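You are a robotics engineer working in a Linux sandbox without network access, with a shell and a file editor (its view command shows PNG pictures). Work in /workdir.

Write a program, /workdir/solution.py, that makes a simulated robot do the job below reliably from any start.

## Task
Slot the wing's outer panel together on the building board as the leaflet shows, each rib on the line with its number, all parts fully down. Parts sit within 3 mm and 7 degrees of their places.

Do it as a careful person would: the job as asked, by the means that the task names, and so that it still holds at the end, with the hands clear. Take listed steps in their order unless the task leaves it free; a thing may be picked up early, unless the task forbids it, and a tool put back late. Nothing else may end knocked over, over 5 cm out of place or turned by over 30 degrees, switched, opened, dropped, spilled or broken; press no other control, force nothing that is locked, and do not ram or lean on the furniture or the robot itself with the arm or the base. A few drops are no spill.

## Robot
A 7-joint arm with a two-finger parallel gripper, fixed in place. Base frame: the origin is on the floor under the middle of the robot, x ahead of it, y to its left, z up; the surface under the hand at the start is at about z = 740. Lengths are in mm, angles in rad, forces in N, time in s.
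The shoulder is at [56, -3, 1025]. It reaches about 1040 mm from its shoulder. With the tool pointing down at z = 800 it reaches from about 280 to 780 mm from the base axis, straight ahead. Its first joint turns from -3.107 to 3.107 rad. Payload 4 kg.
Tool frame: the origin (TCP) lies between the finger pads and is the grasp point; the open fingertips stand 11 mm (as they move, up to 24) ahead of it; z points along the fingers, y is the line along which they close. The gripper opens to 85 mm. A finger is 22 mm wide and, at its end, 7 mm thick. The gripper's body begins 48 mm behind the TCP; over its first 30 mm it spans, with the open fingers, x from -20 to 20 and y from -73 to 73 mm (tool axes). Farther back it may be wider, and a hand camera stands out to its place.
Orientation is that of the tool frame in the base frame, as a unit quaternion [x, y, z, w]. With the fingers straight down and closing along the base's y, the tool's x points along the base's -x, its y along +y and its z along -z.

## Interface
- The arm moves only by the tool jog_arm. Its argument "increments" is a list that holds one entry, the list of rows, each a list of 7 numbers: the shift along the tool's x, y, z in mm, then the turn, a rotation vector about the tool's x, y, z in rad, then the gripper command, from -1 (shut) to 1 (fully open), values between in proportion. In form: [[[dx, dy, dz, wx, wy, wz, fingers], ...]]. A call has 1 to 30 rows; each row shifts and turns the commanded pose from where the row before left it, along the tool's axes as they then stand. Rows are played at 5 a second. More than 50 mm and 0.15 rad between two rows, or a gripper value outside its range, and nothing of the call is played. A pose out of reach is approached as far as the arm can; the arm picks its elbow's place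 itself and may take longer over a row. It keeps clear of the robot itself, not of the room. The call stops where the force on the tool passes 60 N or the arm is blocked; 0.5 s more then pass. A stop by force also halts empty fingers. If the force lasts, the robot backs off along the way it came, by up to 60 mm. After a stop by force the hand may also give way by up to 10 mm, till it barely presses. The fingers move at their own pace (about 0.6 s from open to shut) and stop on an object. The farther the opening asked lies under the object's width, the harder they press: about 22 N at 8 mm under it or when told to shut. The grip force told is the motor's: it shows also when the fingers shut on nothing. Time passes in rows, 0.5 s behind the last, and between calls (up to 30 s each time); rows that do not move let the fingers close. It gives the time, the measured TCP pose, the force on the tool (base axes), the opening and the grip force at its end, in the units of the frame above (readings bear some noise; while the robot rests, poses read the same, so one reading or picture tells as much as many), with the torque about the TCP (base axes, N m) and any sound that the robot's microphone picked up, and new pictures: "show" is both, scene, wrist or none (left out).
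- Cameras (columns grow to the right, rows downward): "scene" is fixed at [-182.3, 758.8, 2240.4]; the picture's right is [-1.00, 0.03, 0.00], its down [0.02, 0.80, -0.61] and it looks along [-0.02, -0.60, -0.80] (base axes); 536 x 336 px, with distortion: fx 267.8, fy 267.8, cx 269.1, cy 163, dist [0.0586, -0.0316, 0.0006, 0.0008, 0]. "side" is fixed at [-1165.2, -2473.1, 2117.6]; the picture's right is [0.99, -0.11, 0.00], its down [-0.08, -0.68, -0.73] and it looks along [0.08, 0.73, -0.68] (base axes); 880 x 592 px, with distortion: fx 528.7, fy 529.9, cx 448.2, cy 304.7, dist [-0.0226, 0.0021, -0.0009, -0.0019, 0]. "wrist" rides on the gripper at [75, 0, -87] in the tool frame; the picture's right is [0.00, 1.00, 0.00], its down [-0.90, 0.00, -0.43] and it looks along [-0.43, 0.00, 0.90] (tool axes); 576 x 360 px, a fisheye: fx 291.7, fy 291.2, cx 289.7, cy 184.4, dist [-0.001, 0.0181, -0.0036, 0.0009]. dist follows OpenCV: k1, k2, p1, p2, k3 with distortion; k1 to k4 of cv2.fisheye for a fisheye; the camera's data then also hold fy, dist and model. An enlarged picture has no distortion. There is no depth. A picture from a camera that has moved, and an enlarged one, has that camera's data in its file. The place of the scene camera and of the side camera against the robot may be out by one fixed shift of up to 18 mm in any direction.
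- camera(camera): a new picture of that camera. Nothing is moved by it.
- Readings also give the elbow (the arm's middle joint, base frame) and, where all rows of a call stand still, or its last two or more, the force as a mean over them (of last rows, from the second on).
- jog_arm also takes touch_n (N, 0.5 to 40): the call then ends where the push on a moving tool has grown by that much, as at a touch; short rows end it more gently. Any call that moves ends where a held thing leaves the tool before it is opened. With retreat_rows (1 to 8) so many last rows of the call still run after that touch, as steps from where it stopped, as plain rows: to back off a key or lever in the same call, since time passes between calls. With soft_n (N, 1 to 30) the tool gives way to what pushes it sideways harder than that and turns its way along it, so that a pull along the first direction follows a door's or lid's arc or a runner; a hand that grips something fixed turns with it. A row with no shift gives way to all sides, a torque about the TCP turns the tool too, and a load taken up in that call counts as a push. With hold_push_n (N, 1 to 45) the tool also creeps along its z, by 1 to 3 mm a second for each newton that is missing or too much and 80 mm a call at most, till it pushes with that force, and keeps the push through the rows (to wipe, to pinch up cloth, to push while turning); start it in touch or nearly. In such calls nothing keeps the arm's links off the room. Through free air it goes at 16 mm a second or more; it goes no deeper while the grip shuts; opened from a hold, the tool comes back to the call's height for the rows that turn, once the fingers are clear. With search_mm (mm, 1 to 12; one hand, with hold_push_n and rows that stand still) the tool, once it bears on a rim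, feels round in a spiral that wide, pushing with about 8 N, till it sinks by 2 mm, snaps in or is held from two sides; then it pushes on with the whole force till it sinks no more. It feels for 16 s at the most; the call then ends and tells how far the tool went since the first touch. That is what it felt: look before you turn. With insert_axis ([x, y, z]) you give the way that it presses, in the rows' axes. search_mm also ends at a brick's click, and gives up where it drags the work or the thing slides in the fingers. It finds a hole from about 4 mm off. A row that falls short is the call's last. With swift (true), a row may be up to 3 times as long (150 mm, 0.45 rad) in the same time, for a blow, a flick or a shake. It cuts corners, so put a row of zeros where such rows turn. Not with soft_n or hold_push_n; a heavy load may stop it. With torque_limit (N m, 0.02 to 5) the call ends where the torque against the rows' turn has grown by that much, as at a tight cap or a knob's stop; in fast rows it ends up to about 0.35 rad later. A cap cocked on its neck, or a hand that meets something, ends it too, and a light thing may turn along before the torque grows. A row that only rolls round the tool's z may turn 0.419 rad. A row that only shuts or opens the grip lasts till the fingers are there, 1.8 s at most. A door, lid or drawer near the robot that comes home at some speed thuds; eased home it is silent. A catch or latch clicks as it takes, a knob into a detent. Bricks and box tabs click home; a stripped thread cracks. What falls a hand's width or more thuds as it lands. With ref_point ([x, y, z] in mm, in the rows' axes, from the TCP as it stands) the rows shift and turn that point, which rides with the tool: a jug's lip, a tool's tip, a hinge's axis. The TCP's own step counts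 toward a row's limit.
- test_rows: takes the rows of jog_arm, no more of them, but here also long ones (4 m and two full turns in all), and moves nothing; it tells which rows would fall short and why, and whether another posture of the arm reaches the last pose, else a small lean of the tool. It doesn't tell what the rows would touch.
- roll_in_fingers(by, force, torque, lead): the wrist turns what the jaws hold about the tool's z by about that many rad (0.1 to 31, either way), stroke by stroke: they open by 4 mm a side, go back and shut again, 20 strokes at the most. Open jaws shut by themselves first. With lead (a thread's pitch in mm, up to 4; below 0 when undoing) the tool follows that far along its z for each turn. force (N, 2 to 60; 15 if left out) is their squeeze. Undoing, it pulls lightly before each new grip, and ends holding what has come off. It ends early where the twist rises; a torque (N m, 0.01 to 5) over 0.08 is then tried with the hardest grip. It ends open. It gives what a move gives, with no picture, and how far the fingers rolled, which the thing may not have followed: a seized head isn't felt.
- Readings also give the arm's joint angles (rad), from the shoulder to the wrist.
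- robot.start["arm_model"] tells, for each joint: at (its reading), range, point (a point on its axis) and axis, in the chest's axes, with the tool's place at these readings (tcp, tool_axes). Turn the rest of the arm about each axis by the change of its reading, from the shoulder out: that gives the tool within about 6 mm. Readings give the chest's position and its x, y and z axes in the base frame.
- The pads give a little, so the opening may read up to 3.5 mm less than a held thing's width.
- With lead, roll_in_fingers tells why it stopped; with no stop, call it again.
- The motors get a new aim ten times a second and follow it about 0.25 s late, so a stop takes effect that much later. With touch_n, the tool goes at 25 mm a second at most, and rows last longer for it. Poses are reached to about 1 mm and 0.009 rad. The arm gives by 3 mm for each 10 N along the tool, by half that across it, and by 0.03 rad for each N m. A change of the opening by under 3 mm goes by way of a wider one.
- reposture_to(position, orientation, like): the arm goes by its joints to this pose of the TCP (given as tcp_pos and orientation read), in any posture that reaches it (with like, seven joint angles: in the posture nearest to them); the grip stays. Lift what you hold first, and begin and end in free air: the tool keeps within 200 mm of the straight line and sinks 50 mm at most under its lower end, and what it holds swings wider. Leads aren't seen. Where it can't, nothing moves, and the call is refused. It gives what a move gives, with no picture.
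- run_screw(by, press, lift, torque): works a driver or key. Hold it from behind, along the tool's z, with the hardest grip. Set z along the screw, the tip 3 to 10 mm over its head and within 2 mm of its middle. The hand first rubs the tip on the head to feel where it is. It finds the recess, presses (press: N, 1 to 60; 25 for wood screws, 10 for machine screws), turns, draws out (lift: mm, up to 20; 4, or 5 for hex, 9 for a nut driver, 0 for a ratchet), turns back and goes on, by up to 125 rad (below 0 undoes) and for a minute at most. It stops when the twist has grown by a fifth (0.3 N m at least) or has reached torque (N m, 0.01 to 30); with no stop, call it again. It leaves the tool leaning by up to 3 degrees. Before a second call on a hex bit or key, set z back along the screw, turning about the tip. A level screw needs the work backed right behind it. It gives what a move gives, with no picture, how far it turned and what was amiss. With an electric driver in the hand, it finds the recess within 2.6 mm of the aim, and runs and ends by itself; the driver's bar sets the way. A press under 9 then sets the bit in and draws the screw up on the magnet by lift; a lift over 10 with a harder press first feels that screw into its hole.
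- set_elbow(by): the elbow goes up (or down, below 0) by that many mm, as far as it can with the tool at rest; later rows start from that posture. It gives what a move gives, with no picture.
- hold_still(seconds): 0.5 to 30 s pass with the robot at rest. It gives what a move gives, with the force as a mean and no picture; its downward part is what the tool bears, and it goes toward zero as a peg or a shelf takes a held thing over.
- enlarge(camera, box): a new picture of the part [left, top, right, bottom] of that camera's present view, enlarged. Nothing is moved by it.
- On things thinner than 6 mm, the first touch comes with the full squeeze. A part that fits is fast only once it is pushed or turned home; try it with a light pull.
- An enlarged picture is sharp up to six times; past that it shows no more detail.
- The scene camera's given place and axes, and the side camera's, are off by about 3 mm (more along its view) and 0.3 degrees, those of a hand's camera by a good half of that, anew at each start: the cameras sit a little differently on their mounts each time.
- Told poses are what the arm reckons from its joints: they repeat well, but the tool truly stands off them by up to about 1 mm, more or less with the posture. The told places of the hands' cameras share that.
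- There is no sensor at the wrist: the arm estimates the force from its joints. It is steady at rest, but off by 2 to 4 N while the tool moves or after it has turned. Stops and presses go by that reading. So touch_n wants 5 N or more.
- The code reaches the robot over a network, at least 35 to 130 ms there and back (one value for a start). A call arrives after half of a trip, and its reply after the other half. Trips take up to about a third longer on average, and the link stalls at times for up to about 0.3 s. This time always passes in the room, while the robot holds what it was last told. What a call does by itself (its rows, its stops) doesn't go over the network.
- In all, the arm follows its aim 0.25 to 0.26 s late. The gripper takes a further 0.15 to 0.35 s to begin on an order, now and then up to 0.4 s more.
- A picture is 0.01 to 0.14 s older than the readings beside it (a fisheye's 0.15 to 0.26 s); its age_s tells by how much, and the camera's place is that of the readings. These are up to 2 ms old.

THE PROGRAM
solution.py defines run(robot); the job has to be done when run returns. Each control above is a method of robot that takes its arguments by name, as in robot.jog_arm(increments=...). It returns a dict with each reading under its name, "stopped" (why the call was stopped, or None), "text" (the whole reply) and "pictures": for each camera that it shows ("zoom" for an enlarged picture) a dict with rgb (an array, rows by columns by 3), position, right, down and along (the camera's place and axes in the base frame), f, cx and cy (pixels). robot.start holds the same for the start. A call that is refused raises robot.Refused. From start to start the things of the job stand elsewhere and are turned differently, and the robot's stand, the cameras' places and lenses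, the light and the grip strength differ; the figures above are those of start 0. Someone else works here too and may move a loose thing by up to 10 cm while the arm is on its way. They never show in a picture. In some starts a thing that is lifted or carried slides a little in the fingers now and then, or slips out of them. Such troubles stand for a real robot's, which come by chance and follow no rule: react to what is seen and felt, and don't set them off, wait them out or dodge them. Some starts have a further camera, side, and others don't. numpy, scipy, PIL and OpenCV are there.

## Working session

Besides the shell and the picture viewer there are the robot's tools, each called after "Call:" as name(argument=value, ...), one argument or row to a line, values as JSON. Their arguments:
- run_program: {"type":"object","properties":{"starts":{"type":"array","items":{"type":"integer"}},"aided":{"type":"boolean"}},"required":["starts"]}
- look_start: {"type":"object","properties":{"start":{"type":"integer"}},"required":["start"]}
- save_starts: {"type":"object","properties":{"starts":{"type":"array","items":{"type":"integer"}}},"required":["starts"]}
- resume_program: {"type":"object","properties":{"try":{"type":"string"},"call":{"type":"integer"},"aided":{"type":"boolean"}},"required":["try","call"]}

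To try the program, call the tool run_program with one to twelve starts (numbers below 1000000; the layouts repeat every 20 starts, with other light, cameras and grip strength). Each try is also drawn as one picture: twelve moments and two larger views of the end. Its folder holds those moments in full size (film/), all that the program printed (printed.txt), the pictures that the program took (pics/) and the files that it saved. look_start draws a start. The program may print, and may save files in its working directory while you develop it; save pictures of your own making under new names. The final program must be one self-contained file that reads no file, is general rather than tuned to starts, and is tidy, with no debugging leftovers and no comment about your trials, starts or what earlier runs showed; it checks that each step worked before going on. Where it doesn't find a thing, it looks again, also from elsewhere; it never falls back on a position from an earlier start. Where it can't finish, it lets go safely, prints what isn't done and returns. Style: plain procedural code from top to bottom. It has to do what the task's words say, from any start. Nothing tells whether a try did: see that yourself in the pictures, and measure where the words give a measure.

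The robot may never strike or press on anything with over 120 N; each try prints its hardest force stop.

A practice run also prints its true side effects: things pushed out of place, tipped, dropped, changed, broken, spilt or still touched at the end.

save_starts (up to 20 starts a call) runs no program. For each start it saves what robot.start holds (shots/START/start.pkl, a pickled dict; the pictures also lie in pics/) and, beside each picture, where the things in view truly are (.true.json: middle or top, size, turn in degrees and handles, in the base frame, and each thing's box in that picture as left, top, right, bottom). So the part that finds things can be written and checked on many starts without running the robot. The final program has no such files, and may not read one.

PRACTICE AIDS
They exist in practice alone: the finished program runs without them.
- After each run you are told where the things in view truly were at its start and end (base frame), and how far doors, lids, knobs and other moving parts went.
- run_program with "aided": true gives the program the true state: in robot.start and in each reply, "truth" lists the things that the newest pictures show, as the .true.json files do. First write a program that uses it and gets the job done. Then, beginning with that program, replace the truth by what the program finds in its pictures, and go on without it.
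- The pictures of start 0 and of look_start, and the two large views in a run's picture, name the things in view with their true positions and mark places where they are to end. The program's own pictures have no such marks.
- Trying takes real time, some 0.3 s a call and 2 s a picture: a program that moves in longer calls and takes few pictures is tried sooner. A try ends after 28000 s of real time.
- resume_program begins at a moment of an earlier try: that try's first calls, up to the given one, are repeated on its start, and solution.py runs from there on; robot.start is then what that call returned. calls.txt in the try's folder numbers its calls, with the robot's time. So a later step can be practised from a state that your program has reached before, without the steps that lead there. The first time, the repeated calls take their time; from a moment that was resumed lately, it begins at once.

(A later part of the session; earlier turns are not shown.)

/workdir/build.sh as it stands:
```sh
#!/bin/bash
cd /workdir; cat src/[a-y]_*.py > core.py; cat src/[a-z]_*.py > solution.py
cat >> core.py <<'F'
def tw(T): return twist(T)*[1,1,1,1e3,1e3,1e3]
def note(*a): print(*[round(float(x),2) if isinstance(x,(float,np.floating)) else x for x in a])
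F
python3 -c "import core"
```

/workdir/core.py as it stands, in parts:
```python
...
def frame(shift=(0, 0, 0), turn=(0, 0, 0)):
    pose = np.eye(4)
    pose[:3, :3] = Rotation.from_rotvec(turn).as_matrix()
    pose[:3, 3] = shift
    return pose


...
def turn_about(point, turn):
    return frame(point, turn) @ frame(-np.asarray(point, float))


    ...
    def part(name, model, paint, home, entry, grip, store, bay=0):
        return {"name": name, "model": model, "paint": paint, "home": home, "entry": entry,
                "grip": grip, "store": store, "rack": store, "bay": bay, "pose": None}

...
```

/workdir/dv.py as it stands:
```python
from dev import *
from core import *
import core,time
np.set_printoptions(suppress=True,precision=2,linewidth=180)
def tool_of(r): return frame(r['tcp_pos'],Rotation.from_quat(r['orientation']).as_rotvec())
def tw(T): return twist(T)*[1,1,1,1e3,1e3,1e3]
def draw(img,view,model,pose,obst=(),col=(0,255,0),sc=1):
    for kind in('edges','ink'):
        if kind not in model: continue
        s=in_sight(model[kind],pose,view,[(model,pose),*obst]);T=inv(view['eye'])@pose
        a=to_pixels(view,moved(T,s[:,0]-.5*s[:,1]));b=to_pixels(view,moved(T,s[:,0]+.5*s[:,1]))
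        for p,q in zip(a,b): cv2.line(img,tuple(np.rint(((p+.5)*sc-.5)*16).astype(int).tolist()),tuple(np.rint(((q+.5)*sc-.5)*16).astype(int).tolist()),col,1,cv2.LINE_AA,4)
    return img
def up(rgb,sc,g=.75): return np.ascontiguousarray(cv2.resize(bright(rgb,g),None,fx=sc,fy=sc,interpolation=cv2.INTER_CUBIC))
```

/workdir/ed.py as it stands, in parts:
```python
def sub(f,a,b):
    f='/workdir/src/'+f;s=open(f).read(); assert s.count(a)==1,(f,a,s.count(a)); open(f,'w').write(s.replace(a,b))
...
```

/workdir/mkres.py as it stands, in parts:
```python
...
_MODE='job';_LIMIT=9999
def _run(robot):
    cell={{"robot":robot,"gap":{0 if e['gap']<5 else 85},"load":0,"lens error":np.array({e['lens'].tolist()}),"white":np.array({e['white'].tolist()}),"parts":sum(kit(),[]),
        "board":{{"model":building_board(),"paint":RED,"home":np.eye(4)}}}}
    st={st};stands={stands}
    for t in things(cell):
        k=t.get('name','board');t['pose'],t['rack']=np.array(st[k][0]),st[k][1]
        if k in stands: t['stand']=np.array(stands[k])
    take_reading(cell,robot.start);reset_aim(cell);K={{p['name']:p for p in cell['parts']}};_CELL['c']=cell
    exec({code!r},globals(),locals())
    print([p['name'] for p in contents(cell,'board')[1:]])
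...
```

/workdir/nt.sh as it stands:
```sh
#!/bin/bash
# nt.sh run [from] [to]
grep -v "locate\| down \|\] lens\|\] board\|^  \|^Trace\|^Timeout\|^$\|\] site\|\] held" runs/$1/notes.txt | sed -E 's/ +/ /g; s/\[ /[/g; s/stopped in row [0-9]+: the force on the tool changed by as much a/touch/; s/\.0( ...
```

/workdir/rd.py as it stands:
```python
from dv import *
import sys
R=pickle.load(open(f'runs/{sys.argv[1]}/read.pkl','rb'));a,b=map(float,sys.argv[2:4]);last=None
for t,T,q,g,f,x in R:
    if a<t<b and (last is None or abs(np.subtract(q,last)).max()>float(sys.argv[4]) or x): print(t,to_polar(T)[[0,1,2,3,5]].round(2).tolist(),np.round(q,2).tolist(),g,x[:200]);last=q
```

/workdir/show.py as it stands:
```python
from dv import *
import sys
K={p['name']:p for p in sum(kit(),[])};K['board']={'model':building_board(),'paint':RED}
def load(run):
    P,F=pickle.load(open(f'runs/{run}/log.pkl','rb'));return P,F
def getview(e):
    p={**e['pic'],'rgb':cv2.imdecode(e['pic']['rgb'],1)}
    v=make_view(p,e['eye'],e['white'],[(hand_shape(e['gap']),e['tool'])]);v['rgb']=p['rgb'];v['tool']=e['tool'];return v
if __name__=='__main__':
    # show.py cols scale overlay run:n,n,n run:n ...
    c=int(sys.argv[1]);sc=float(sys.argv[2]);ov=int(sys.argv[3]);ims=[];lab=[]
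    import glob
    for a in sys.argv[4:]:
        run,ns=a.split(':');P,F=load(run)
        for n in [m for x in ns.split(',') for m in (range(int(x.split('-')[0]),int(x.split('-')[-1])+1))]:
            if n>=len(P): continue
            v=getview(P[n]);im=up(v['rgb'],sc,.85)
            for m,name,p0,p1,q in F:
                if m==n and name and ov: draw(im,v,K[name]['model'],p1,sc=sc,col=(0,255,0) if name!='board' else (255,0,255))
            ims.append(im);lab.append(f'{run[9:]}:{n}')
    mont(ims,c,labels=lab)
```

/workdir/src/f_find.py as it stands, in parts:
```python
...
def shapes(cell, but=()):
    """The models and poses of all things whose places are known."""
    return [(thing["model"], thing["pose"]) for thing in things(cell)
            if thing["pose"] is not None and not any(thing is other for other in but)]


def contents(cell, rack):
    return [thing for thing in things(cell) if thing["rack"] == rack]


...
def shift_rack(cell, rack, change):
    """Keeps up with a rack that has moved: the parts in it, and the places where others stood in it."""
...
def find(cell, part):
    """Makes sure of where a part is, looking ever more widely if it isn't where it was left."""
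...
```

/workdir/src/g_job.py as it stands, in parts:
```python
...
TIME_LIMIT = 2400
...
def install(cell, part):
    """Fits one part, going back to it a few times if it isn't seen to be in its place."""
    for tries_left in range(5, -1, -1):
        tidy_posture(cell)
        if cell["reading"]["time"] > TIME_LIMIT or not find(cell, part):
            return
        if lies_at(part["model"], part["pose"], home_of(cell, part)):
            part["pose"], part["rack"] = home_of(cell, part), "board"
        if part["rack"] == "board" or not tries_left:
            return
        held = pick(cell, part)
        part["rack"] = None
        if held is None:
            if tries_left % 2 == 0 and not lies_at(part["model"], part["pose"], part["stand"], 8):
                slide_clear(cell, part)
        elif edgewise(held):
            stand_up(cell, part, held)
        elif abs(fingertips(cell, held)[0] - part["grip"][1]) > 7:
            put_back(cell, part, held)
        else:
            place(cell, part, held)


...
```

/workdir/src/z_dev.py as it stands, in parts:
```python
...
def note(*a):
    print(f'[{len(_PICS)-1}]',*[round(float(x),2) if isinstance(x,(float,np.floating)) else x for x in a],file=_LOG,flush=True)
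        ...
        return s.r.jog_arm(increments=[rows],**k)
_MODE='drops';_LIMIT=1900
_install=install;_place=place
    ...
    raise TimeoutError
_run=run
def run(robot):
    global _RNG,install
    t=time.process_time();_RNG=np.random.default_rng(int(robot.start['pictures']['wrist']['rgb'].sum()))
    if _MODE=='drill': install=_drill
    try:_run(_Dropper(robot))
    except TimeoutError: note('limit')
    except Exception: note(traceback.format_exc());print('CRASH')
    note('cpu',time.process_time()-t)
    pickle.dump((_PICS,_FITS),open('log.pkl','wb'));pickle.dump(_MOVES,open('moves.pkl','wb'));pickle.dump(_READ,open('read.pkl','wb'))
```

Call:
resume_program(
  try="017_start65",
  call=117,
  aided=true,
)

```text
start 65: the program crashed; ended at 227 s after 0 calls; force stops 0; side effects: none; picture: runs/018_start65/film.png
truly, at the start (base frame, mm): main spar middle [112.0, 435.0, 761.0], turned -45.0 degrees; thin spar cap middle [128.0, 450.0, 754.0], turned -45.0 degrees; leading edge middle [144.0, 466.0, 758.0], turned -45.0 degrees; rear spar middle [161.0, 483.0, 758.0], turned -45.0 degrees; trailing edge middle [181.0, 503.0, 757.0], turned -45.0 degrees; top spar middle [200.0, 522.0, 755.0], turned -45.0 degrees; wing rib middle [500.0, 458.0, 761.0], turned -59.0 degrees; wing rib middle [511.0, 431.0, 761.0], turned -59.0 degrees; wing rib middle [532.0, 411.0, 761.0], turned -59.0 degrees; wing rib middle [542.0, 385.0, 761.0], turned -59.0 degrees; wing rib middle [552.0, 358.0, 761.0], turned -59.0 degrees; wing rib middle [574.0, 338.0, 761.0], turned -59.0 degrees; wing rib middle [584.0, 312.0, 761.0], turned -59.0 degrees; wing rib middle [603.0, 291.0, 761.0], turned -59.0 degrees; wing rib middle [611.0, 263.0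, 761.0], turned -59.0 degrees; wing rib middle [630.0, 241.0, 761.0], turned -59.0 degrees
truly, at the end (base frame, mm): main spar middle [272.0, 589.0, 764.0], turned -45.0 degrees; thin spar cap middle [129.0, 451.0, 754.0], turned -45.0 degrees; leading edge middle [242.0, 560.0, 761.0], turned -43.0 degrees; rear spar middle [316.0, 633.0, 761.0], turned -45.0 degrees; trailing edge middle [216.0, 537.0, 741.0], turned -45.0 degrees; top spar middle [201.0, 523.0, 755.0], turned -45.0 degrees; wing rib middle [500.0, 458.0, 761.0], turned -59.0 degrees; wing rib middle [511.0, 431.0, 761.0], turned -59.0 degrees; wing rib middle [532.0, 411.0, 761.0], turned -59.0 degrees; wing rib middle [542.0, 385.0, 761.0], turned -59.0 degrees; wing rib middle [552.0, 358.0, 761.0], turned -59.0 degrees; wing rib middle [574.0, 338.0, 761.0], turned -59.0 degrees; wing rib middle [584.0, 312.0, 761.0], turned -59.0 degrees; wing rib middle [603.0, 291.0, 761.0], turned -59.0 degrees; wing rib middle [611.0, 263.0, 761.0], turned -59.0 degrees; wing rib middle [630.0, 241.0, 761.0], turned -59.0 degrees
Traceback (most recent call last):
  File "solution.py", line 1370, in run
    t=time.process_time();_RNG=np.random.default_rng(int(robot.start['pictures']['wrist']['rgb'].sum()))
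                                                         ~~~~~~~~~~~~~~~~~~~~~~~^^^^^^^^^
KeyError: 'wrist'
```

```bash
cd /workdir && python3 dr.py 018 | cut -c1-600; python3 mkres.py 017_start66 75 "install(cell,K['rib 7'])"
```

```text
== 018_start65 Traceback (most recent call last):
  File "<frozen runpy>", 
call 340
```

```bash
cd /workdir && python3 - <<'F'
s=open('mkres.py').read()
s=s.replace("def _run(robot):","""_outer=run
def run(robot):
    robot.start=robot.camera(camera='wrist');_outer(robot)
def _run(robot):""")
open('mkres.py','w').write(s)
F
python3 mkres.py 017_start65 31 "install(cell,K['trailing edge'])"
```

```text
call 117
```

Call:
resume_program(
  try="017_start65",
  call=117,
  aided=true,
)

```text
start 65: the program ran to its end; ended at 227 s after 1 calls; force stops 0; side effects: none; picture: runs/019_start65/film.png
truly, at the start (base frame, mm): main spar middle [112.0, 435.0, 761.0], turned -45.0 degrees; thin spar cap middle [128.0, 450.0, 754.0], turned -45.0 degrees; leading edge middle [144.0, 466.0, 758.0], turned -45.0 degrees; rear spar middle [161.0, 483.0, 758.0], turned -45.0 degrees; trailing edge middle [181.0, 503.0, 757.0], turned -45.0 degrees; top spar middle [200.0, 522.0, 755.0], turned -45.0 degrees; wing rib middle [500.0, 458.0, 761.0], turned -59.0 degrees; wing rib middle [511.0, 431.0, 761.0], turned -59.0 degrees; wing rib middle [532.0, 411.0, 761.0], turned -59.0 degrees; wing rib middle [542.0, 385.0, 761.0], turned -59.0 degrees; wing rib middle [552.0, 358.0, 761.0], turned -59.0 degrees; wing rib middle [574.0, 338.0, 761.0], turned -59.0 degrees; wing rib middle [584.0, 312.0, 761.0], turned -59.0 degrees; wing rib middle [603.0, 291.0, 761.0], turned -59.0 degrees; wing rib middle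 [611.0, 263.0, 761.0], turned -59.0 degrees; wing rib middle [630.0, 241.0, 761.0], turned -59.0 degrees
truly, at the end (base frame, mm): main spar middle [272.0, 589.0, 764.0], turned -45.0 degrees; thin spar cap middle [129.0, 451.0, 754.0], turned -45.0 degrees; leading edge middle [242.0, 560.0, 761.0], turned -43.0 degrees; rear spar middle [316.0, 633.0, 761.0], turned -45.0 degrees; trailing edge middle [216.0, 537.0, 741.0], turned -45.0 degrees; top spar middle [201.0, 523.0, 755.0], turned -45.0 degrees; wing rib middle [500.0, 458.0, 761.0], turned -59.0 degrees; wing rib middle [511.0, 431.0, 761.0], turned -59.0 degrees; wing rib middle [532.0, 411.0, 761.0], turned -59.0 degrees; wing rib middle [542.0, 385.0, 761.0], turned -59.0 degrees; wing rib middle [552.0, 358.0, 761.0], turned -59.0 degrees; wing rib middle [574.0, 338.0, 761.0], turned -59.0 degrees; wing rib middle [584.0, 312.0, 761.0], turned -59.0 degrees; wing rib middle [603.0, 291.0, 761.0], turned -59.0 degrees; wing rib middle [611.0, 263.0, 761.0], turned -59.0 degrees; wing rib middle [630.0, 241.0, 761.0], turned -59.0 degrees
CRASH
```

```bash
cd /workdir && python3 dr.py 019 | cut -c1-600; tail -5 runs/019*/notes.txt | cut -c1-200
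```

```text
== 019_start65 CRASH
    cell["tool"] = frame(reading["tcp_pos"], Rotation.from_quat(reading["orientation"]).as_rotvec())
                         ~~~~~~~^^^^^^^^^^^
KeyError: 'tcp_pos'

[-1] cpu 0.31
```

```bash
cd /workdir && sed -i "s/robot.start=robot.camera(camera='wrist')/robot.start=robot.jog_arm(increments=[[[0,0,0,0,0,0,-1]]],show='wrist')/" mkres.py && python3 mkres.py 017_start65 31 "install(cell,K['trailing edge'])"
```

```text
call 117
```

Call:
resume_program(
  try="017_start65",
  call=117,
  aided=true,
)

```text
start 65: the program ran to its end; ended at 384 s after 94 calls; force stops 0; side effects: none; picture: runs/020_start65/film.png
truly, at the start (base frame, mm): main spar middle [112.0, 435.0, 761.0], turned -45.0 degrees; thin spar cap middle [128.0, 450.0, 754.0], turned -45.0 degrees; leading edge middle [144.0, 466.0, 758.0], turned -45.0 degrees; rear spar middle [161.0, 483.0, 758.0], turned -45.0 degrees; trailing edge middle [181.0, 503.0, 757.0], turned -45.0 degrees; top spar middle [200.0, 522.0, 755.0], turned -45.0 degrees; wing rib middle [500.0, 458.0, 761.0], turned -59.0 degrees; wing rib middle [511.0, 431.0, 761.0], turned -59.0 degrees; wing rib middle [532.0, 411.0, 761.0], turned -59.0 degrees; wing rib middle [542.0, 385.0, 761.0], turned -59.0 degrees; wing rib middle [552.0, 358.0, 761.0], turned -59.0 degrees; wing rib middle [574.0, 338.0, 761.0], turned -59.0 degrees; wing rib middle [584.0, 312.0, 761.0], turned -59.0 degrees; wing rib middle [603.0, 291.0, 761.0], turned -59.0 degrees; wing rib middle [611.0, 263.0, 761.0], turned -59.0 degrees; wing rib middle [630.0, 241.0, 761.0], turned -59.0 degrees
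truly, at the end (base frame, mm): main spar middle [272.0, 589.0, 764.0], turned -45.0 degrees; thin spar cap middle [102.0, 425.0, 754.0], turned -45.0 degrees; leading edge middle [242.0, 560.0, 761.0], turned -43.0 degrees; rear spar middle [316.0, 633.0, 761.0], turned -45.0 degrees; trailing edge middle [216.0, 538.0, 741.0], turned -45.0 degrees; top spar middle [175.0, 496.0, 755.0], turned -45.0 degrees; wing rib middle [500.0, 458.0, 761.0], turned -59.0 degrees; wing rib middle [511.0, 431.0, 761.0], turned -59.0 degrees; wing rib middle [532.0, 411.0, 761.0], turned -59.0 degrees; wing rib middle [542.0, 385.0, 761.0], turned -59.0 degrees; wing rib middle [552.0, 358.0, 761.0], turned -59.0 degrees; wing rib middle [574.0, 338.0, 761.0], turned -59.0 degrees; wing rib middle [584.0, 312.0, 761.0], turned -59.0 degrees; wing rib middle [603.0, 291.0, 761.0], turned -59.0 degrees; wing rib middle [611.0, 263.0, 761.0], turned -59.0 degrees; wing rib middle [630.0, 241.0, 761.0], turned -59.0 degrees
['main spar', 'rear spar', 'leading edge']
```

```bash
cd /workdir && python3 dr.py 020 | cut -c1-600; tail -3 runs/020*/notes.txt | cut -c1-200
```

```text
== 020_start65 ['main spar', 'rear spar', 'leading edge']
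   [4]S(z745 p-0 r-3 a0.93) nofree nofree [6]SLIDE(h11,2,88)
   [7]top spar: ? follow1.0
   [11]rib 1: [16]S(z744 p0 r-3 a0.8) G(short5.3 c11.82 x0 z4 sk-0.4) [16]missed12.2 G(short4.3 c11.96 x0 z4 sk-0.4) [18]missed13.3 [18]SLIDE(h11,2,88)
   [20]rib 1: [25]S(z744 p0 r-4 a0.86) nofree END[27]
[25] no free pinch
[27] check trailing edge [-0.2 -0.1 -0.1 -9.5  0.   0.5] 1.06 0.99 383.8
[27] cpu 27.43
```

```bash
cd /workdir && grep TRUTH runs/020*/notes.txt | head -2 | cut -c1-200; python3 mkres.py 017_start66 75 "slide_clear(cell,K['rib 7']) if find(cell,K['rib 7']) else 0;install(cell,K['rib 7'])"
```

```text
[7] TRUTH [('trailing edge', [216.0, 537.0, 741.0], -45.0, 164), ('top spar', [178.0, 500.0, 755.0], -45.0, 0)]
call 340
```

Call:
resume_program(
  try="017_start66",
  call=340,
  aided=true,
)

```text
start 66: the program ran to its end; ended at 713 s after 81 calls; force stops 0; side effects: none; picture: runs/021_start66/film.png
truly, at the start (base frame, mm): main spar middle [77.0, 412.0, 761.0], turned -44.0 degrees; thin spar cap middle [92.0, 428.0, 754.0], turned -44.0 degrees; leading edge middle [108.0, 444.0, 758.0], turned -44.0 degrees; rear spar middle [125.0, 462.0, 758.0], turned -44.0 degrees; trailing edge middle [144.0, 482.0, 757.0], turned -44.0 degrees; top spar middle [163.0, 501.0, 755.0], turned -44.0 degrees; wing rib middle [459.0, 427.0, 761.0], turned -49.0 degrees; wing rib middle [474.0, 403.0, 761.0], turned -49.0 degrees; wing rib middle [498.0, 387.0, 761.0], turned -49.0 degrees; wing rib middle [512.0, 362.0, 761.0], turned -49.0 degrees; wing rib middle [527.0, 338.0, 761.0], turned -49.0 degrees; wing rib middle [551.0, 321.0, 761.0], turned -49.0 degrees; wing rib middle [566.0, 297.0, 761.0], turned -49.0 degrees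; wing rib middle [588.0, 280.0, 761.0], turned -49.0 degrees; wing rib middle [601.0, 253.0, 761.0], turned -49.0 degrees; wing rib middle [622.0, 235.0, 761.0], turned -49.0 degrees
truly, at the end (base frame, mm): main spar middle [237.0, 554.0, 764.0], turned -45.0 degrees; thin spar cap middle [93.0, 428.0, 754.0], turned -44.0 degrees; leading edge middle [207.0, 524.0, 761.0], turned -43.0 degrees; rear spar middle [281.0, 597.0, 761.0], turned -45.0 degrees; trailing edge middle [321.0, 638.0, 760.0], turned -50.0 degrees; top spar middle [164.0, 502.0, 755.0], turned -44.0 degrees; wing rib middle [221.0, 622.0, 769.0], turned -45.0 degrees; wing rib middle [495.0, 381.0, 761.0], turned -49.0 degrees; wing rib middle [138.0, 709.0, 769.0], turned -45.0 degrees; wing rib middle [276.0, 564.0, 769.0], turned -45.0 degrees; wing rib middle [548.0, 316.0, 761.0], turned -49.0 degrees; wing rib middle [193.0, 651.0, 769.0], turned -45.0 degrees; wing rib middle [304.0, 535.0, 769.0], turned -45.0 degrees; wing rib middle [166.0, 680.0, 769.0], turned -45.0 degrees; wing rib middle [622.0, 233.0, 761.0], turned -49.0 degrees; wing rib middle [248.0, 593.0, 769.0], turned -45.0 degrees
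['main spar', 'rear spar', 'leading edge', 'trailing edge', 'rib 1', 'rib 2', 'rib 3', 'rib 4', 'rib 5', 'rib 6', 'rib 7']
```

```bash
cd /workdir && python3 dr.py 021 | cut -c1-600; python3 mkres.py 017_start51 22 "slide_clear(cell,K['rear spar']) if find(cell,K['rear spar']) else 0;install(cell,K['rear spar'])"
```

```text
== 021_start66 ['main spar', 'rear spar', 'leading edge', 'trailing edge', 
   [3]S(z752 p5 r81 a0.69) [3]SLIDE(h8,2,84)
   [5]rib 8: ? follow0.7
   [8]rib 8: [12]S(z751 p7 r83 a0.82) G(short-0.8 c-1.76 x25 z14 sk-1.4) [13]flipped2.6 put-0.24 G(short-1.1 c-2.0 x25 z8 sk0.0) seat0.19 END[16]
call 75
```

Call:
resume_program(
  try="017_start51",
  call=75,
  aided=true,
)

```text
start 51: the program ran to its end; ended at 355 s after 99 calls; force stops 0; side effects: none; picture: runs/022_start51/film.png
truly, at the start (base frame, mm): main spar middle [192.0, 422.0, 761.0], turned -44.0 degrees; thin spar cap middle [208.0, 438.0, 754.0], turned -44.0 degrees; leading edge middle [223.0, 454.0, 758.0], turned -44.0 degrees; rear spar middle [240.0, 472.0, 758.0], turned -44.0 degrees; trailing edge middle [259.0, 492.0, 757.0], turned -44.0 degrees; top spar middle [278.0, 512.0, 755.0], turned -44.0 degrees; wing rib middle [565.0, 406.0, 761.0], turned -43.0 degrees; wing rib middle [583.0, 383.0, 761.0], turned -43.0 degrees; wing rib middle [609.0, 370.0, 761.0], turned -43.0 degrees; wing rib middle [625.0, 347.0, 761.0], turned -43.0 degrees; wing rib middle [643.0, 324.0, 761.0], turned -43.0 degrees; wing rib middle [668.0, 311.0, 761.0], turned -43.0 degrees; wing rib middle [686.0, 288.0, 761.0], turned -43.0 degrees; wing rib middle [710.0, 273.0, 761.0], turned -43.0 degrees; wing rib middle [725.0, 248.0, 761.0], turned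 -43.0 degrees; wing rib middle [748.0, 232.0, 761.0], turned -43.0 degrees
truly, at the end (base frame, mm): main spar middle [343.0, 589.0, 764.0], turned -45.0 degrees; thin spar cap middle [208.0, 438.0, 754.0], turned -44.0 degrees; leading edge middle [224.0, 454.0, 758.0], turned -44.0 degrees; rear spar middle [334.0, 567.0, 757.0], turned -44.0 degrees; trailing edge middle [259.0, 492.0, 757.0], turned -44.0 degrees; top spar middle [278.0, 512.0, 755.0], turned -43.0 degrees; wing rib middle [565.0, 406.0, 761.0], turned -43.0 degrees; wing rib middle [583.0, 383.0, 761.0], turned -43.0 degrees; wing rib middle [609.0, 370.0, 761.0], turned -43.0 degrees; wing rib middle [625.0, 347.0, 761.0], turned -43.0 degrees; wing rib middle [643.0, 324.0, 761.0], turned -43.0 degrees; wing rib middle [668.0, 311.0, 761.0], turned -43.0 degrees; wing rib middle [686.0, 288.0, 761.0], turned -43.0 degrees; wing rib middle [710.0, 273.0, 761.0], turned -43.0 degrees; wing rib middle [725.0, 248.0, 761.0], turned -43.0 degrees; wing rib middle [748.0, 232.0, 761.0], turned -43.0 degrees
['main spar']
```

```bash
cd /workdir && python3 dr.py 022 | cut -c1-800
```

```text
== 022_start51 ['main spar']
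   [4]S(z757 p-0 r87 a0.82) [4]SLIDE(h5,11,93)
   [6]rib 1: [11]S(z757 p0 r82 a0.79) nofree nofree [13]SLIDE(h6,12,93)
   [15]rib 1: [20]S(z757 p0 r82 a0.83) nofree nofree [22]SLIDE(h6,13,93)
   [24]rib 1: [29]S(z757 p0 r79 a0.83) nofree END[31]
```

```bash
cd /workdir && python3 mkres.py 017_start63 33 "install(cell,K['rear spar'])"
```

```text
call 103
```

Call:
resume_program(
  try="017_start63",
  call=103,
  aided=true,
)

```text
start 63: the program ran to its end; ended at 353 s after 64 calls; force stops 0; side effects: none; picture: runs/023_start63/film.png
truly, at the start (base frame, mm): main spar middle [43.0, 438.0, 761.0], turned -43.0 degrees; thin spar cap middle [58.0, 454.0, 754.0], turned -43.0 degrees; leading edge middle [74.0, 471.0, 758.0], turned -43.0 degrees; rear spar middle [90.0, 489.0, 758.0], turned -43.0 degrees; trailing edge middle [109.0, 509.0, 757.0], turned -43.0 degrees; top spar middle [127.0, 529.0, 755.0], turned -43.0 degrees; wing rib middle [405.0, 455.0, 761.0], turned -55.0 degrees; wing rib middle [418.0, 429.0, 761.0], turned -55.0 degrees; wing rib middle [440.0, 411.0, 761.0], turned -55.0 degrees; wing rib middle [452.0, 385.0, 761.0], turned -55.0 degrees; wing rib middle [464.0, 359.0, 761.0], turned -55.0 degrees; wing rib middle [486.0, 341.0, 761.0], turned -55.0 degrees; wing rib middle [499.0, 315.0, 761.0], turned -55.0 degrees; wing rib middle [520.0, 296.0, 761.0], turned -55.0 degrees; wing rib middle [529.0, 268.0, 761.0], turned -55.0 degrees; wing rib middle [549.0, 248.0, 761.0], turned -55.0 degrees
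truly, at the end (base frame, mm): main spar middle [201.0, 589.0, 764.0], turned -45.0 degrees; thin spar cap middle [59.0, 456.0, 754.0], turned -43.0 degrees; leading edge middle [74.0, 472.0, 758.0], turned -43.0 degrees; rear spar middle [246.0, 633.0, 761.0], turned 135.0 degrees; trailing edge middle [110.0, 511.0, 757.0], turned -43.0 degrees; top spar middle [128.0, 530.0, 755.0], turned -43.0 degrees; wing rib middle [405.0, 455.0, 761.0], turned -55.0 degrees; wing rib middle [418.0, 429.0, 761.0], turned -55.0 degrees; wing rib middle [440.0, 411.0, 761.0], turned -55.0 degrees; wing rib middle [452.0, 385.0, 761.0], turned -55.0 degrees; wing rib middle [464.0, 359.0, 761.0], turned -55.0 degrees; wing rib middle [486.0, 341.0, 761.0], turned -55.0 degrees; wing rib middle [499.0, 315.0, 761.0], turned -55.0 degrees; wing rib middle [520.0, 296.0, 761.0], turned -55.0 degrees; wing rib middle [529.0, 268.0, 761.0], turned -55.0 degrees; wing rib middle [549.0, 248.0, 761.0], turned -55.0 degrees
['main spar', 'rear spar']
```

```bash
cd /workdir && python3 dr.py 023 | cut -c1-800; grep check runs/023*/notes.txt | sed -E 's/ +/ /g'
```

```text
== 023_start63 ['main spar', 'rear spar']
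   [4]S(z769 p6 r94 a0.81) G(short-0.1 c-1.91 x0 z6 sk-1.6) [5]flipped3.7 put-3.21 G(short0.3 c-1.0 x0 z2 sk-0.0) seat0.51 END[10]
[1] check rear spar [ 0.1 0.3 0.1 0.2 -4.1 1.6] 0.05 0.07 246.2
[7] check rear spar [-1.3 1.2 0.5 1. -0.1 -4.7] 0.68 0.73 316.4
[10] check rear spar [ 0.1 0.3 -0.6 -30.7 0.2 0.2] 0.6 0.7 352.7
```

```bash
cd /workdir && python3 - <<'F'
from ed import *
sub('f_find.py','''            if thing["pose"] is not None and not any(thing is other for other in but)]''','''            if thing["pose"] is not None and not thing.get("lost") and not any(thing is other for other in but)]''')
sub('g_job.py','''        if cell["reading"]["time"] > TIME_LIMIT or not find(cell, part):
            return
''','''        part["lost"] = cell["reading"]["time"] > TIME_LIMIT or not find(cell, part)
        if part["lost"]:
            return
''')
sub('z_dev.py',"_MODE='drops';_LIMIT=1900","_MODE='moved';_LIMIT=1900")
sub('z_dev.py',"    if _MODE=='drill': install=_drill\n","    if _MODE=='drill': install=_drill\n    if _MODE=='moved': install=_moved\n")
sub('z_dev.py',"_run=run\n","""def _moved(cell,part):
    n=part['name'];a=_RNG.uniform(0,6.3);d=_RNG.uniform(40,100)
    ch=frame((d*np.cos(a),d*np.sin(a),0))@turn_about(part['pose'][:3,3],(0,0,_RNG.uniform(-.3,.3)))
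    if not part.get('fooled') and part['rack']:
        part['fooled']=True
        if n in('rear spar','rib 2','rib 8','rib 10','brace','servo tray','servo','thin spar cap'): shift_rack(cell,part['rack'],ch);note('FOOL',n,d)
        if n in('rib 3','top spar'):
            note('FOOL board',d)
            for t in contents(cell,'board'): t['pose']=frame((30,-15,0))@t['pose']
    _install(cell,part)
_run=run
""")
F
./build.sh
```

```text
(no output)
```

Call:
run_program(
  starts=[74,78,81],
  aided=true,
)

```text
start 74: the program ran to its end; ended at 541 s after 298 calls; force stops 0; side effects: none; picture: runs/024_start74/film.png
truly, at the start (base frame, mm): main spar middle [265.0, 361.0, 761.0], turned -46.0 degrees; thin spar cap middle [281.0, 377.0, 754.0], turned -46.0 degrees; leading edge middle [298.0, 393.0, 758.0], turned -46.0 degrees; rear spar middle [315.0, 409.0, 758.0], turned -46.0 degrees; trailing edge middle [335.0, 429.0, 757.0], turned -46.0 degrees; top spar middle [355.0, 447.0, 755.0], turned -46.0 degrees; wing rib middle [597.0, 381.0, 761.0], turned -38.0 degrees; wing rib middle [617.0, 361.0, 761.0], turned -38.0 degrees; wing rib middle [644.0, 349.0, 761.0], turned -38.0 degrees; wing rib middle [662.0, 328.0, 761.0], turned -38.0 degrees; wing rib middle [682.0, 307.0, 761.0], turned -38.0 degrees; wing rib middle [709.0, 296.0, 761.0], turned -38.0 degrees; wing rib middle [728.0, 275.0, 761.0], turned -38.0 degrees; wing rib middle [753.0, 263.0, 761.0], turned -38.0 degrees; wing rib middle [771.0, 239.0, 761.0], turned -38.0 degrees; wing rib middle [796.0, 226.0, 761.0], turned -38.0 degrees
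truly, at the end (base frame, mm): main spar middle [378.0, 554.0, 764.0], turned -45.0 degrees; thin spar cap middle [281.0, 377.0, 754.0], turned -46.0 degrees; leading edge middle [349.0, 524.0, 761.0], turned -43.0 degrees; rear spar middle [422.0, 598.0, 761.0], turned -45.0 degrees; trailing edge middle [479.0, 616.0, 767.0], turned -47.0 degrees; top spar middle [355.0, 448.0, 755.0], turned -46.0 degrees; wing rib middle [597.0, 381.0, 761.0], turned -38.0 degrees; wing rib middle [617.0, 361.0, 761.0], turned -38.0 degrees; wing rib middle [644.0, 349.0, 761.0], turned -38.0 degrees; wing rib middle [662.0, 328.0, 761.0], turned -38.0 degrees; wing rib middle [682.0, 307.0, 761.0], turned -38.0 degrees; wing rib middle [709.0, 296.0, 761.0], turned -38.0 degrees; wing rib middle [728.0, 275.0, 761.0], turned -38.0 degrees; wing rib middle [753.0, 263.0, 761.0], turned -38.0 degrees; wing rib middle [771.0, 239.0, 761.0], turned -38.0 degrees; wing rib middle [796.0, 226.0, 761.0], turned -38.0 degrees
Not fitted: trailing edge, rib 1, rib 2, rib 3, rib 4, rib 5, rib 6, rib 7, rib 8, rib 9, rib 10, brace, servo tray, servo, top spar, thin spar cap

start 78: the program ran to its end; ended at 1267 s after 762 calls; force stops 0; side effects: none; picture: runs/024_start78/film.png
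truly, at the start (base frame, mm): main spar middle [194.0, 301.0, 761.0], turned -45.0 degrees; thin spar cap middle [210.0, 316.0, 754.0], turned -45.0 degrees; leading edge middle [226.0, 332.0, 758.0], turned -45.0 degrees; rear spar middle [243.0, 349.0, 758.0], turned -45.0 degrees; trailing edge middle [263.0, 369.0, 757.0], turned -45.0 degrees; top spar middle [282.0, 388.0, 755.0], turned -45.0 degrees; wing rib middle [554.0, 244.0, 761.0], turned -40.0 degrees; wing rib middle [573.0, 223.0, 761.0], turned -40.0 degrees; wing rib middle [599.0, 211.0, 761.0], turned -40.0 degrees; wing rib middle [617.0, 189.0, 761.0], turned -40.0 degrees; wing rib middle [636.0, 167.0, 761.0], turned -40.0 degrees; wing rib middle [662.0, 155.0, 761.0], turned -40.0 degrees; wing rib middle [681.0, 134.0, 761.0], turned -40.0 degrees; wing rib middle [706.0, 120.0, 761.0], turned -40.0 degrees; wing rib middle [722.0, 96.0, 761.0], turned -40.0 degrees; wing rib middle [747.0, 82.0, 761.0], turned -40.0 degrees
truly, at the end (base frame, mm): main spar middle [343.0, 447.0, 764.0], turned -45.0 degrees; thin spar cap middle [386.0, 491.0, 774.0], turned -45.0 degrees; leading edge middle [313.0, 418.0, 761.0], turned -43.0 degrees; rear spar middle [386.0, 491.0, 761.0], turned -45.0 degrees; trailing edge middle [427.0, 531.0, 760.0], turned -50.0 degrees; top spar middle [343.0, 447.0, 781.0], turned -45.0 degrees; wing rib middle [326.0, 516.0, 769.0], turned -45.0 degrees; wing rib middle [436.0, 400.0, 769.0], turned -45.0 degrees; wing rib middle [244.0, 603.0, 769.0], turned -45.0 degrees; wing rib middle [381.0, 458.0, 769.0], turned -45.0 degrees; wing rib middle [491.0, 342.0, 769.0], turned -45.0 degrees; wing rib middle [298.0, 545.0, 769.0], turned -45.0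 degrees; wing rib middle [409.0, 429.0, 769.0], turned -45.0 degrees; wing rib middle [271.0, 574.0, 769.0], turned -45.0 degrees; wing rib middle [464.0, 371.0, 769.0], turned -45.0 degrees; wing rib middle [354.0, 487.0, 769.0], turned -45.0 degrees
Not fitted: rib 2

start 81: the program ran to its end; ended at 921 s after 571 calls; force stops 0; side effects: none; picture: runs/024_start81/film.png
truly, at the start (base frame, mm): main spar middle [232.0, 386.0, 761.0], turned -43.0 degrees; thin spar cap middle [247.0, 402.0, 754.0], turned -43.0 degrees; leading edge middle [263.0, 419.0, 758.0], turned -43.0 degrees; rear spar middle [279.0, 436.0, 758.0], turned -43.0 degrees; trailing edge middle [298.0, 457.0, 757.0], turned -43.0 degrees; top spar middle [317.0, 476.0, 755.0], turned -43.0 degrees; wing rib middle [622.0, 384.0, 761.0], turned -53.0 degrees; wing rib middle [636.0, 359.0, 761.0], turned -53.0 degrees; wing rib middle [659.0, 342.0, 761.0], turned -53.0 degrees; wing rib middle [672.0, 316.0, 761.0], turned -53.0 degrees; wing rib middle [685.0, 291.0, 761.0], turned -53.0 degrees; wing rib middle [708.0, 274.0, 761.0], turned -53.0 degrees; wing rib middle [722.0, 249.0, 761.0], turned -53.0 degrees; wing rib middle [743.0, 230.0, 761.0], turned -53.0 degrees; wing rib middle [754.0, 203.0, 761.0], turned -53.0 degrees; wing rib middle [774.0, 183.0, 761.0], turned -53.0 degrees
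truly, at the end (base frame, mm): main spar middle [379.0, 554.0, 764.0], turned -45.0 degrees; thin spar cap middle [422.0, 597.0, 774.0], turned 135.0 degrees; leading edge middle [349.0, 523.0, 761.0], turned -43.0 degrees; rear spar middle [423.0, 597.0, 761.0], turned -45.0 degrees; trailing edge middle [463.0, 637.0, 760.0], turned -50.0 degrees; top spar middle [379.0, 554.0, 781.0], turned -45.0 degrees; wing rib middle [362.0, 622.0, 769.0], turned -45.0 degrees; wing rib middle [472.0, 506.0, 769.0], turned -45.0 degrees; wing rib middle [280.0, 709.0, 769.0], turned -45.0 degrees; wing rib middle [417.0, 564.0, 769.0], turned -45.0 degrees; wing rib middle [527.0, 447.0, 769.0], turned -45.0 degrees; wing rib middle [335.0, 651.0, 769.0], turned -45.0 degrees; wing rib middle [445.0, 535.0, 769.0], turned -45.0 degrees; wing rib middle [307.0, 680.0, 769.0], turned -45.0 degrees; wing rib middle [500.0, 477.0, 769.0], turned -45.0 degrees; wing rib middle [390.0, 593.0, 769.0], turned -45.0 degrees
All parts are in place.
```

```bash
cd /workdir; python3 dr.py 024 | cut -c1-300; grep -h "FOOL board\|\] board\|\] lens" runs/024*/notes.txt | sed -E 's/ +/ /g' | cut -c1-130
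```

```text
== 024_start74 Not fitted: trailing edge, rib 1, rib 2, rib 3, rib 4, rib 5
   [19]rear spar: ? follow0.85
   [30]trailing edge: L lost [35]S(z776 p-4 r-11 a0.51) ? hunt0.67 [39]S(z766 p-1 r-9 a0.96) [39]SLIDE(h13,6,88)
   [41]rib 1: [46]S(z767 p-1 r-10 a0.94) [48]SLIDE(h13,6,88)
   [50]rib 1: [55]S(z767 p-1 r-10 a0.93) [61]SLIDE(h14,6,88)
   [63]rib 1: [68]S(z766 p-1 r-10 a0.95) [70]SLIDE(h14,6,88)
   [72]rib 1: [77]S(z766 p-1 r-10 a0.93) END[79]
== 024_start78 Not fitted: rib 2
   [19]rear spar: ? follow0.86
   [37]rib 2: ? follow0.65
   [40]rib 2: L lost [44]S(z769 p0 r-0 a0.81) G(short-0.2 c-1.33 x35 z8 sk0.0) ? hunt0.95 [52]S(z756 p0 r-91 a0.74) nofree nofree [53]SLIDE(h4,6,260)
   [55]rib 3: ? follow0.6
   [58]rib 3: [62]S(z756 p-0 r-91 a0.72) nofree
   [82]rib 5: ? follow0.55
   [85]rib 5: hunt0.61 [88]S(z761 p-0 r9 a0.79) G(short-0.2 c-1.62 x25 z8 sk-0.2) seat1.44
   [94]rib 7: ? follow0.67
   [97]rib 7: hunt0.43 [100]S(z761 p-0 r-1 a0.76) G(short0.4 c-0.5 x25 z18 sk0.0) seat-0.14
   [103]rib 8: ? follow0.72
   [112]rib 10: ? follow0.97
   [115]rib 10: [121]S(z756 p-0 r-91 a0.77) G(short-0.6 c-1.99 x25 z14 sk1.6) [122]flipped2.9 put-0.98 G(short-0.4 c-2.0 x25 z8 sk0.0) seat0.29
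   [126]brace: ? follow0.96
   [129]brace: seat4.03 seat3.4
   [133]servo tray: ? follow1.0
   [139]servo: ? follow0.83
   [162]thin spar cap: ? follow0.99
   [165]thin spar cap: END[172]
== 024_start81 All parts are in place.
   [19]rear spar: ? follow0.82
   [37]rib 2: ? follow0.64
   [70]rib 8: ? follow0.68
   [79]rib 10: ? follow0.94
   [85]brace: ? follow1.0
   [91]servo tray: ? follow0.95
   [97]servo: ? follow0.7
   [120]thin spar cap: ? follow0.99
   [123]thin spar cap: END[130]
[3] board 0.68
[9] lens 6 [-0.5 -0.4 0.6 -3.1 0.4 0.9 -0.7 -0.6 0.8 0.1 -0.7 -2.9] 1.03
[3] board 0.63
[9] lens 6 [ 2.8 -0.4 3.2 2.4 -1.2 -1.7 1.5 1.3 1.7 0.5 -0. -0.5] 1.88
[63] FOOL board 50.91
[69] board 0.6
[75] lens 6 [-0.1 -0.3 0.7 0.3 0.2 -1. -0.1 -0. 1. 0.3 0.1 -1.5] 0.67
[144] FOOL board 97.64
[150] board 0.59
[156] lens 4 [ 0.2 0.2 -0.3 0.2 -0.5 -0.3 0.3 -0.3 1.5 0.3 1. -0.7] 2.4
[3] board 0.71
[9] lens 6 [-0.4 1. 1.8 -0.4 -1.8 -0.7 -1. -1.5 1.6 -0. 1.2 -0.9] 1.2
[42] FOOL board 96.17
[48] board 0.44
[54] lens 6 [ 0.1 -0. 0.4 0.3 0.1 0.1 0.6 -0.2 1.3 -0.2 1. -3.2] 1.03
[102] FOOL board 63.45
[108] board 0.45
[114] lens 5 [-0. 0.1 -0.3 0.2 -0.4 1.2 -0.2 -0.3 1.8 -0.9 3.2 -4.7] 3.18
```

```bash
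cd /workdir && ./nt.sh 024_start74 30 46 | cut -c1-150; python3 rd.py 024_start74 255 300 0.15 | cut -c1-220 | head -12; grep "review rib [123] " runs/024_start78/notes.txt | sed -E 's/ +/ /g'; ./nt.sh 024_start78 44 45;  python3 show.py 3 0.6 1 024_start74:39 024_start78:44,52
```

```text
[30] see trailing edge [0.3 0.1 0.1 -3.4 -0.1 1.4] 1.08 0.99 209.8
[30] grasp [-0.4 0.5 -0.9] 0 [0. 0. -1. 0.] 28
[30] EVENT 221.5 stopped in row 9: the held thing left the tool; the commande [478.7, 621.2, 846] 11.9 [2.9, -0.6, -1.2]
[30] SHORT [-1.6 -6.1 -21. -31.2 11.4 -1.5]
[30] TROUBLE trailing edge lost 221.5 [478.7, 621.2, 846] 11.9
[30] TRUTH [('trailing edge', [479, 617, 767], -47, 10)]
[32] check trailing edge [0. 0.3 -0.4 0.1 -0.4 0.6] 0 0.13 230.3
[35] study trailing edge [0. 35.5 11.2]
[35] studied [489.6 598.6 776.1 -48.9 -4. -11.1] 0.51 238.8
[35] TROUBLE trailing edge not there 238.8 [346.8, 480.5, 916.2] 0.0
[35] TRUTH [('trailing edge', [479, 617, 767], -47, 10)]
[36] hunt trailing edge [486. 609. 768.2 135.2 -5.5 20.6] 0.67
[39] study trailing edge [43.9 85. 79.2]
[39] studied [480. 617.5 766.4 -46.9 -0.9 -9.1] 0.96 253.9
[39] SHORT [-0.6 -4.6 -4.4 -13.3 25.1 66.2]
[39] slide [0. 0. -6.5] [0. 0. 6.5] 6 88.37
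[40] see top spar [-0.5 0.3 -0.3 3.2 0.2 0.8] 1.02 0.91 284.8
[41] see rib 1 [-0.1 0.4 0.1 -0.5 0. -0.3] 0.74 0.87 288.2
[43] check trailing edge [-0.1 -0.3 -0.6 -0.8 4.5 -6.5] 0.02 0.25 294.6
[46] study trailing edge [1. 87.5 92.3]
[46] studied [479.6 617.4 766.7 -46.9 -1. -9.9] 0.94 303.5
[46] SHORT [5.1 -19.4 -18.9 -112.8 152.5 341.7]
261.8 [739.34, 0.96, -200.3, 1.28, 0.13] [0.9, 1.42, -0.78, 0.04, 0.65, 1.65, 1.3] 28.1 
265.2 [479.73, 0.97, -64.9, -0.01, 0.0] [0.58, 0.56, -0.63, 1.5, 0.35, 1.19, -0.3] 28.1 
267.6 [480.11, 0.97, -64.8, 0.0, -0.0] [0.95, 0.48, -0.02, 1.51, 0.02, 1.15, -0.01] 28.1 
270.2 [748.55, 0.97, -190.3, -0.22, 0.35] [1.04, 1.01, 0.08, 0.96, 0.02, 0.83, -0.27] 0.0 
281.3 [778.3, 0.96, -232.3, -0.22, 0.35] [1.02, 1.14, 0.08, 0.81, 0.02, 0.86, -0.26] 0.0 
284.8 [526.35, 0.99, -120.5, -0.23, 0.1] [1.03, 0.57, 0.04, 1.56, 0.0, 0.91, -0.23] 0.0 
288.2 [642.8, 0.62, -156.6, 0.29, 0.1] [0.59, 0.88, -0.04, 1.08, -0.0, 1.09, 0.3] 0.0 
291.8 [753.19, 0.97, -109.8, -0.22, 0.19] [0.98, 1.14, 0.04, 0.38, -0.01, 1.44, -0.22] 0.0 
294.6 [697.91, 0.99, -131.8, -0.22, 0.6] [1.23, 0.74, 0.25, 1.5, 0.11, 0.36, -0.42] 0.0 
298.3 [765.23, 1.06, -92.6, -0.31, 0.23] [1.06, 1.11, 0.05, 0.39, -0.05, 1.4, -0.29] 0.0 
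[172] review rib 1 [ 0.3 0.6 -0.3 12.8 2.9 3.4] 0.8 True
[172] review rib 2 [ 1.2 3.9 -0.5 111.2 -22. -15.4] 0.84 False
[172] review rib 3 [ 0.4 0.5 -0.4 0.3 -3.5 2. ] 0.8 True
[44] study rib 2 [3.2 44.7 21.5 20.7 33.9 18.3 20.4]
[44] studied [669.3 218.2 768.9 49.3 0.1 -0.1] 0.81 302.1
[44] grasp [0.3 0.2 0.2] -1.33 [35. 0. 8. 0.] 9.03
[45] check rib 2 [-0.3 0.5 0.1 3.8 10.8 0.5] 0.08 0.13 325.2
```

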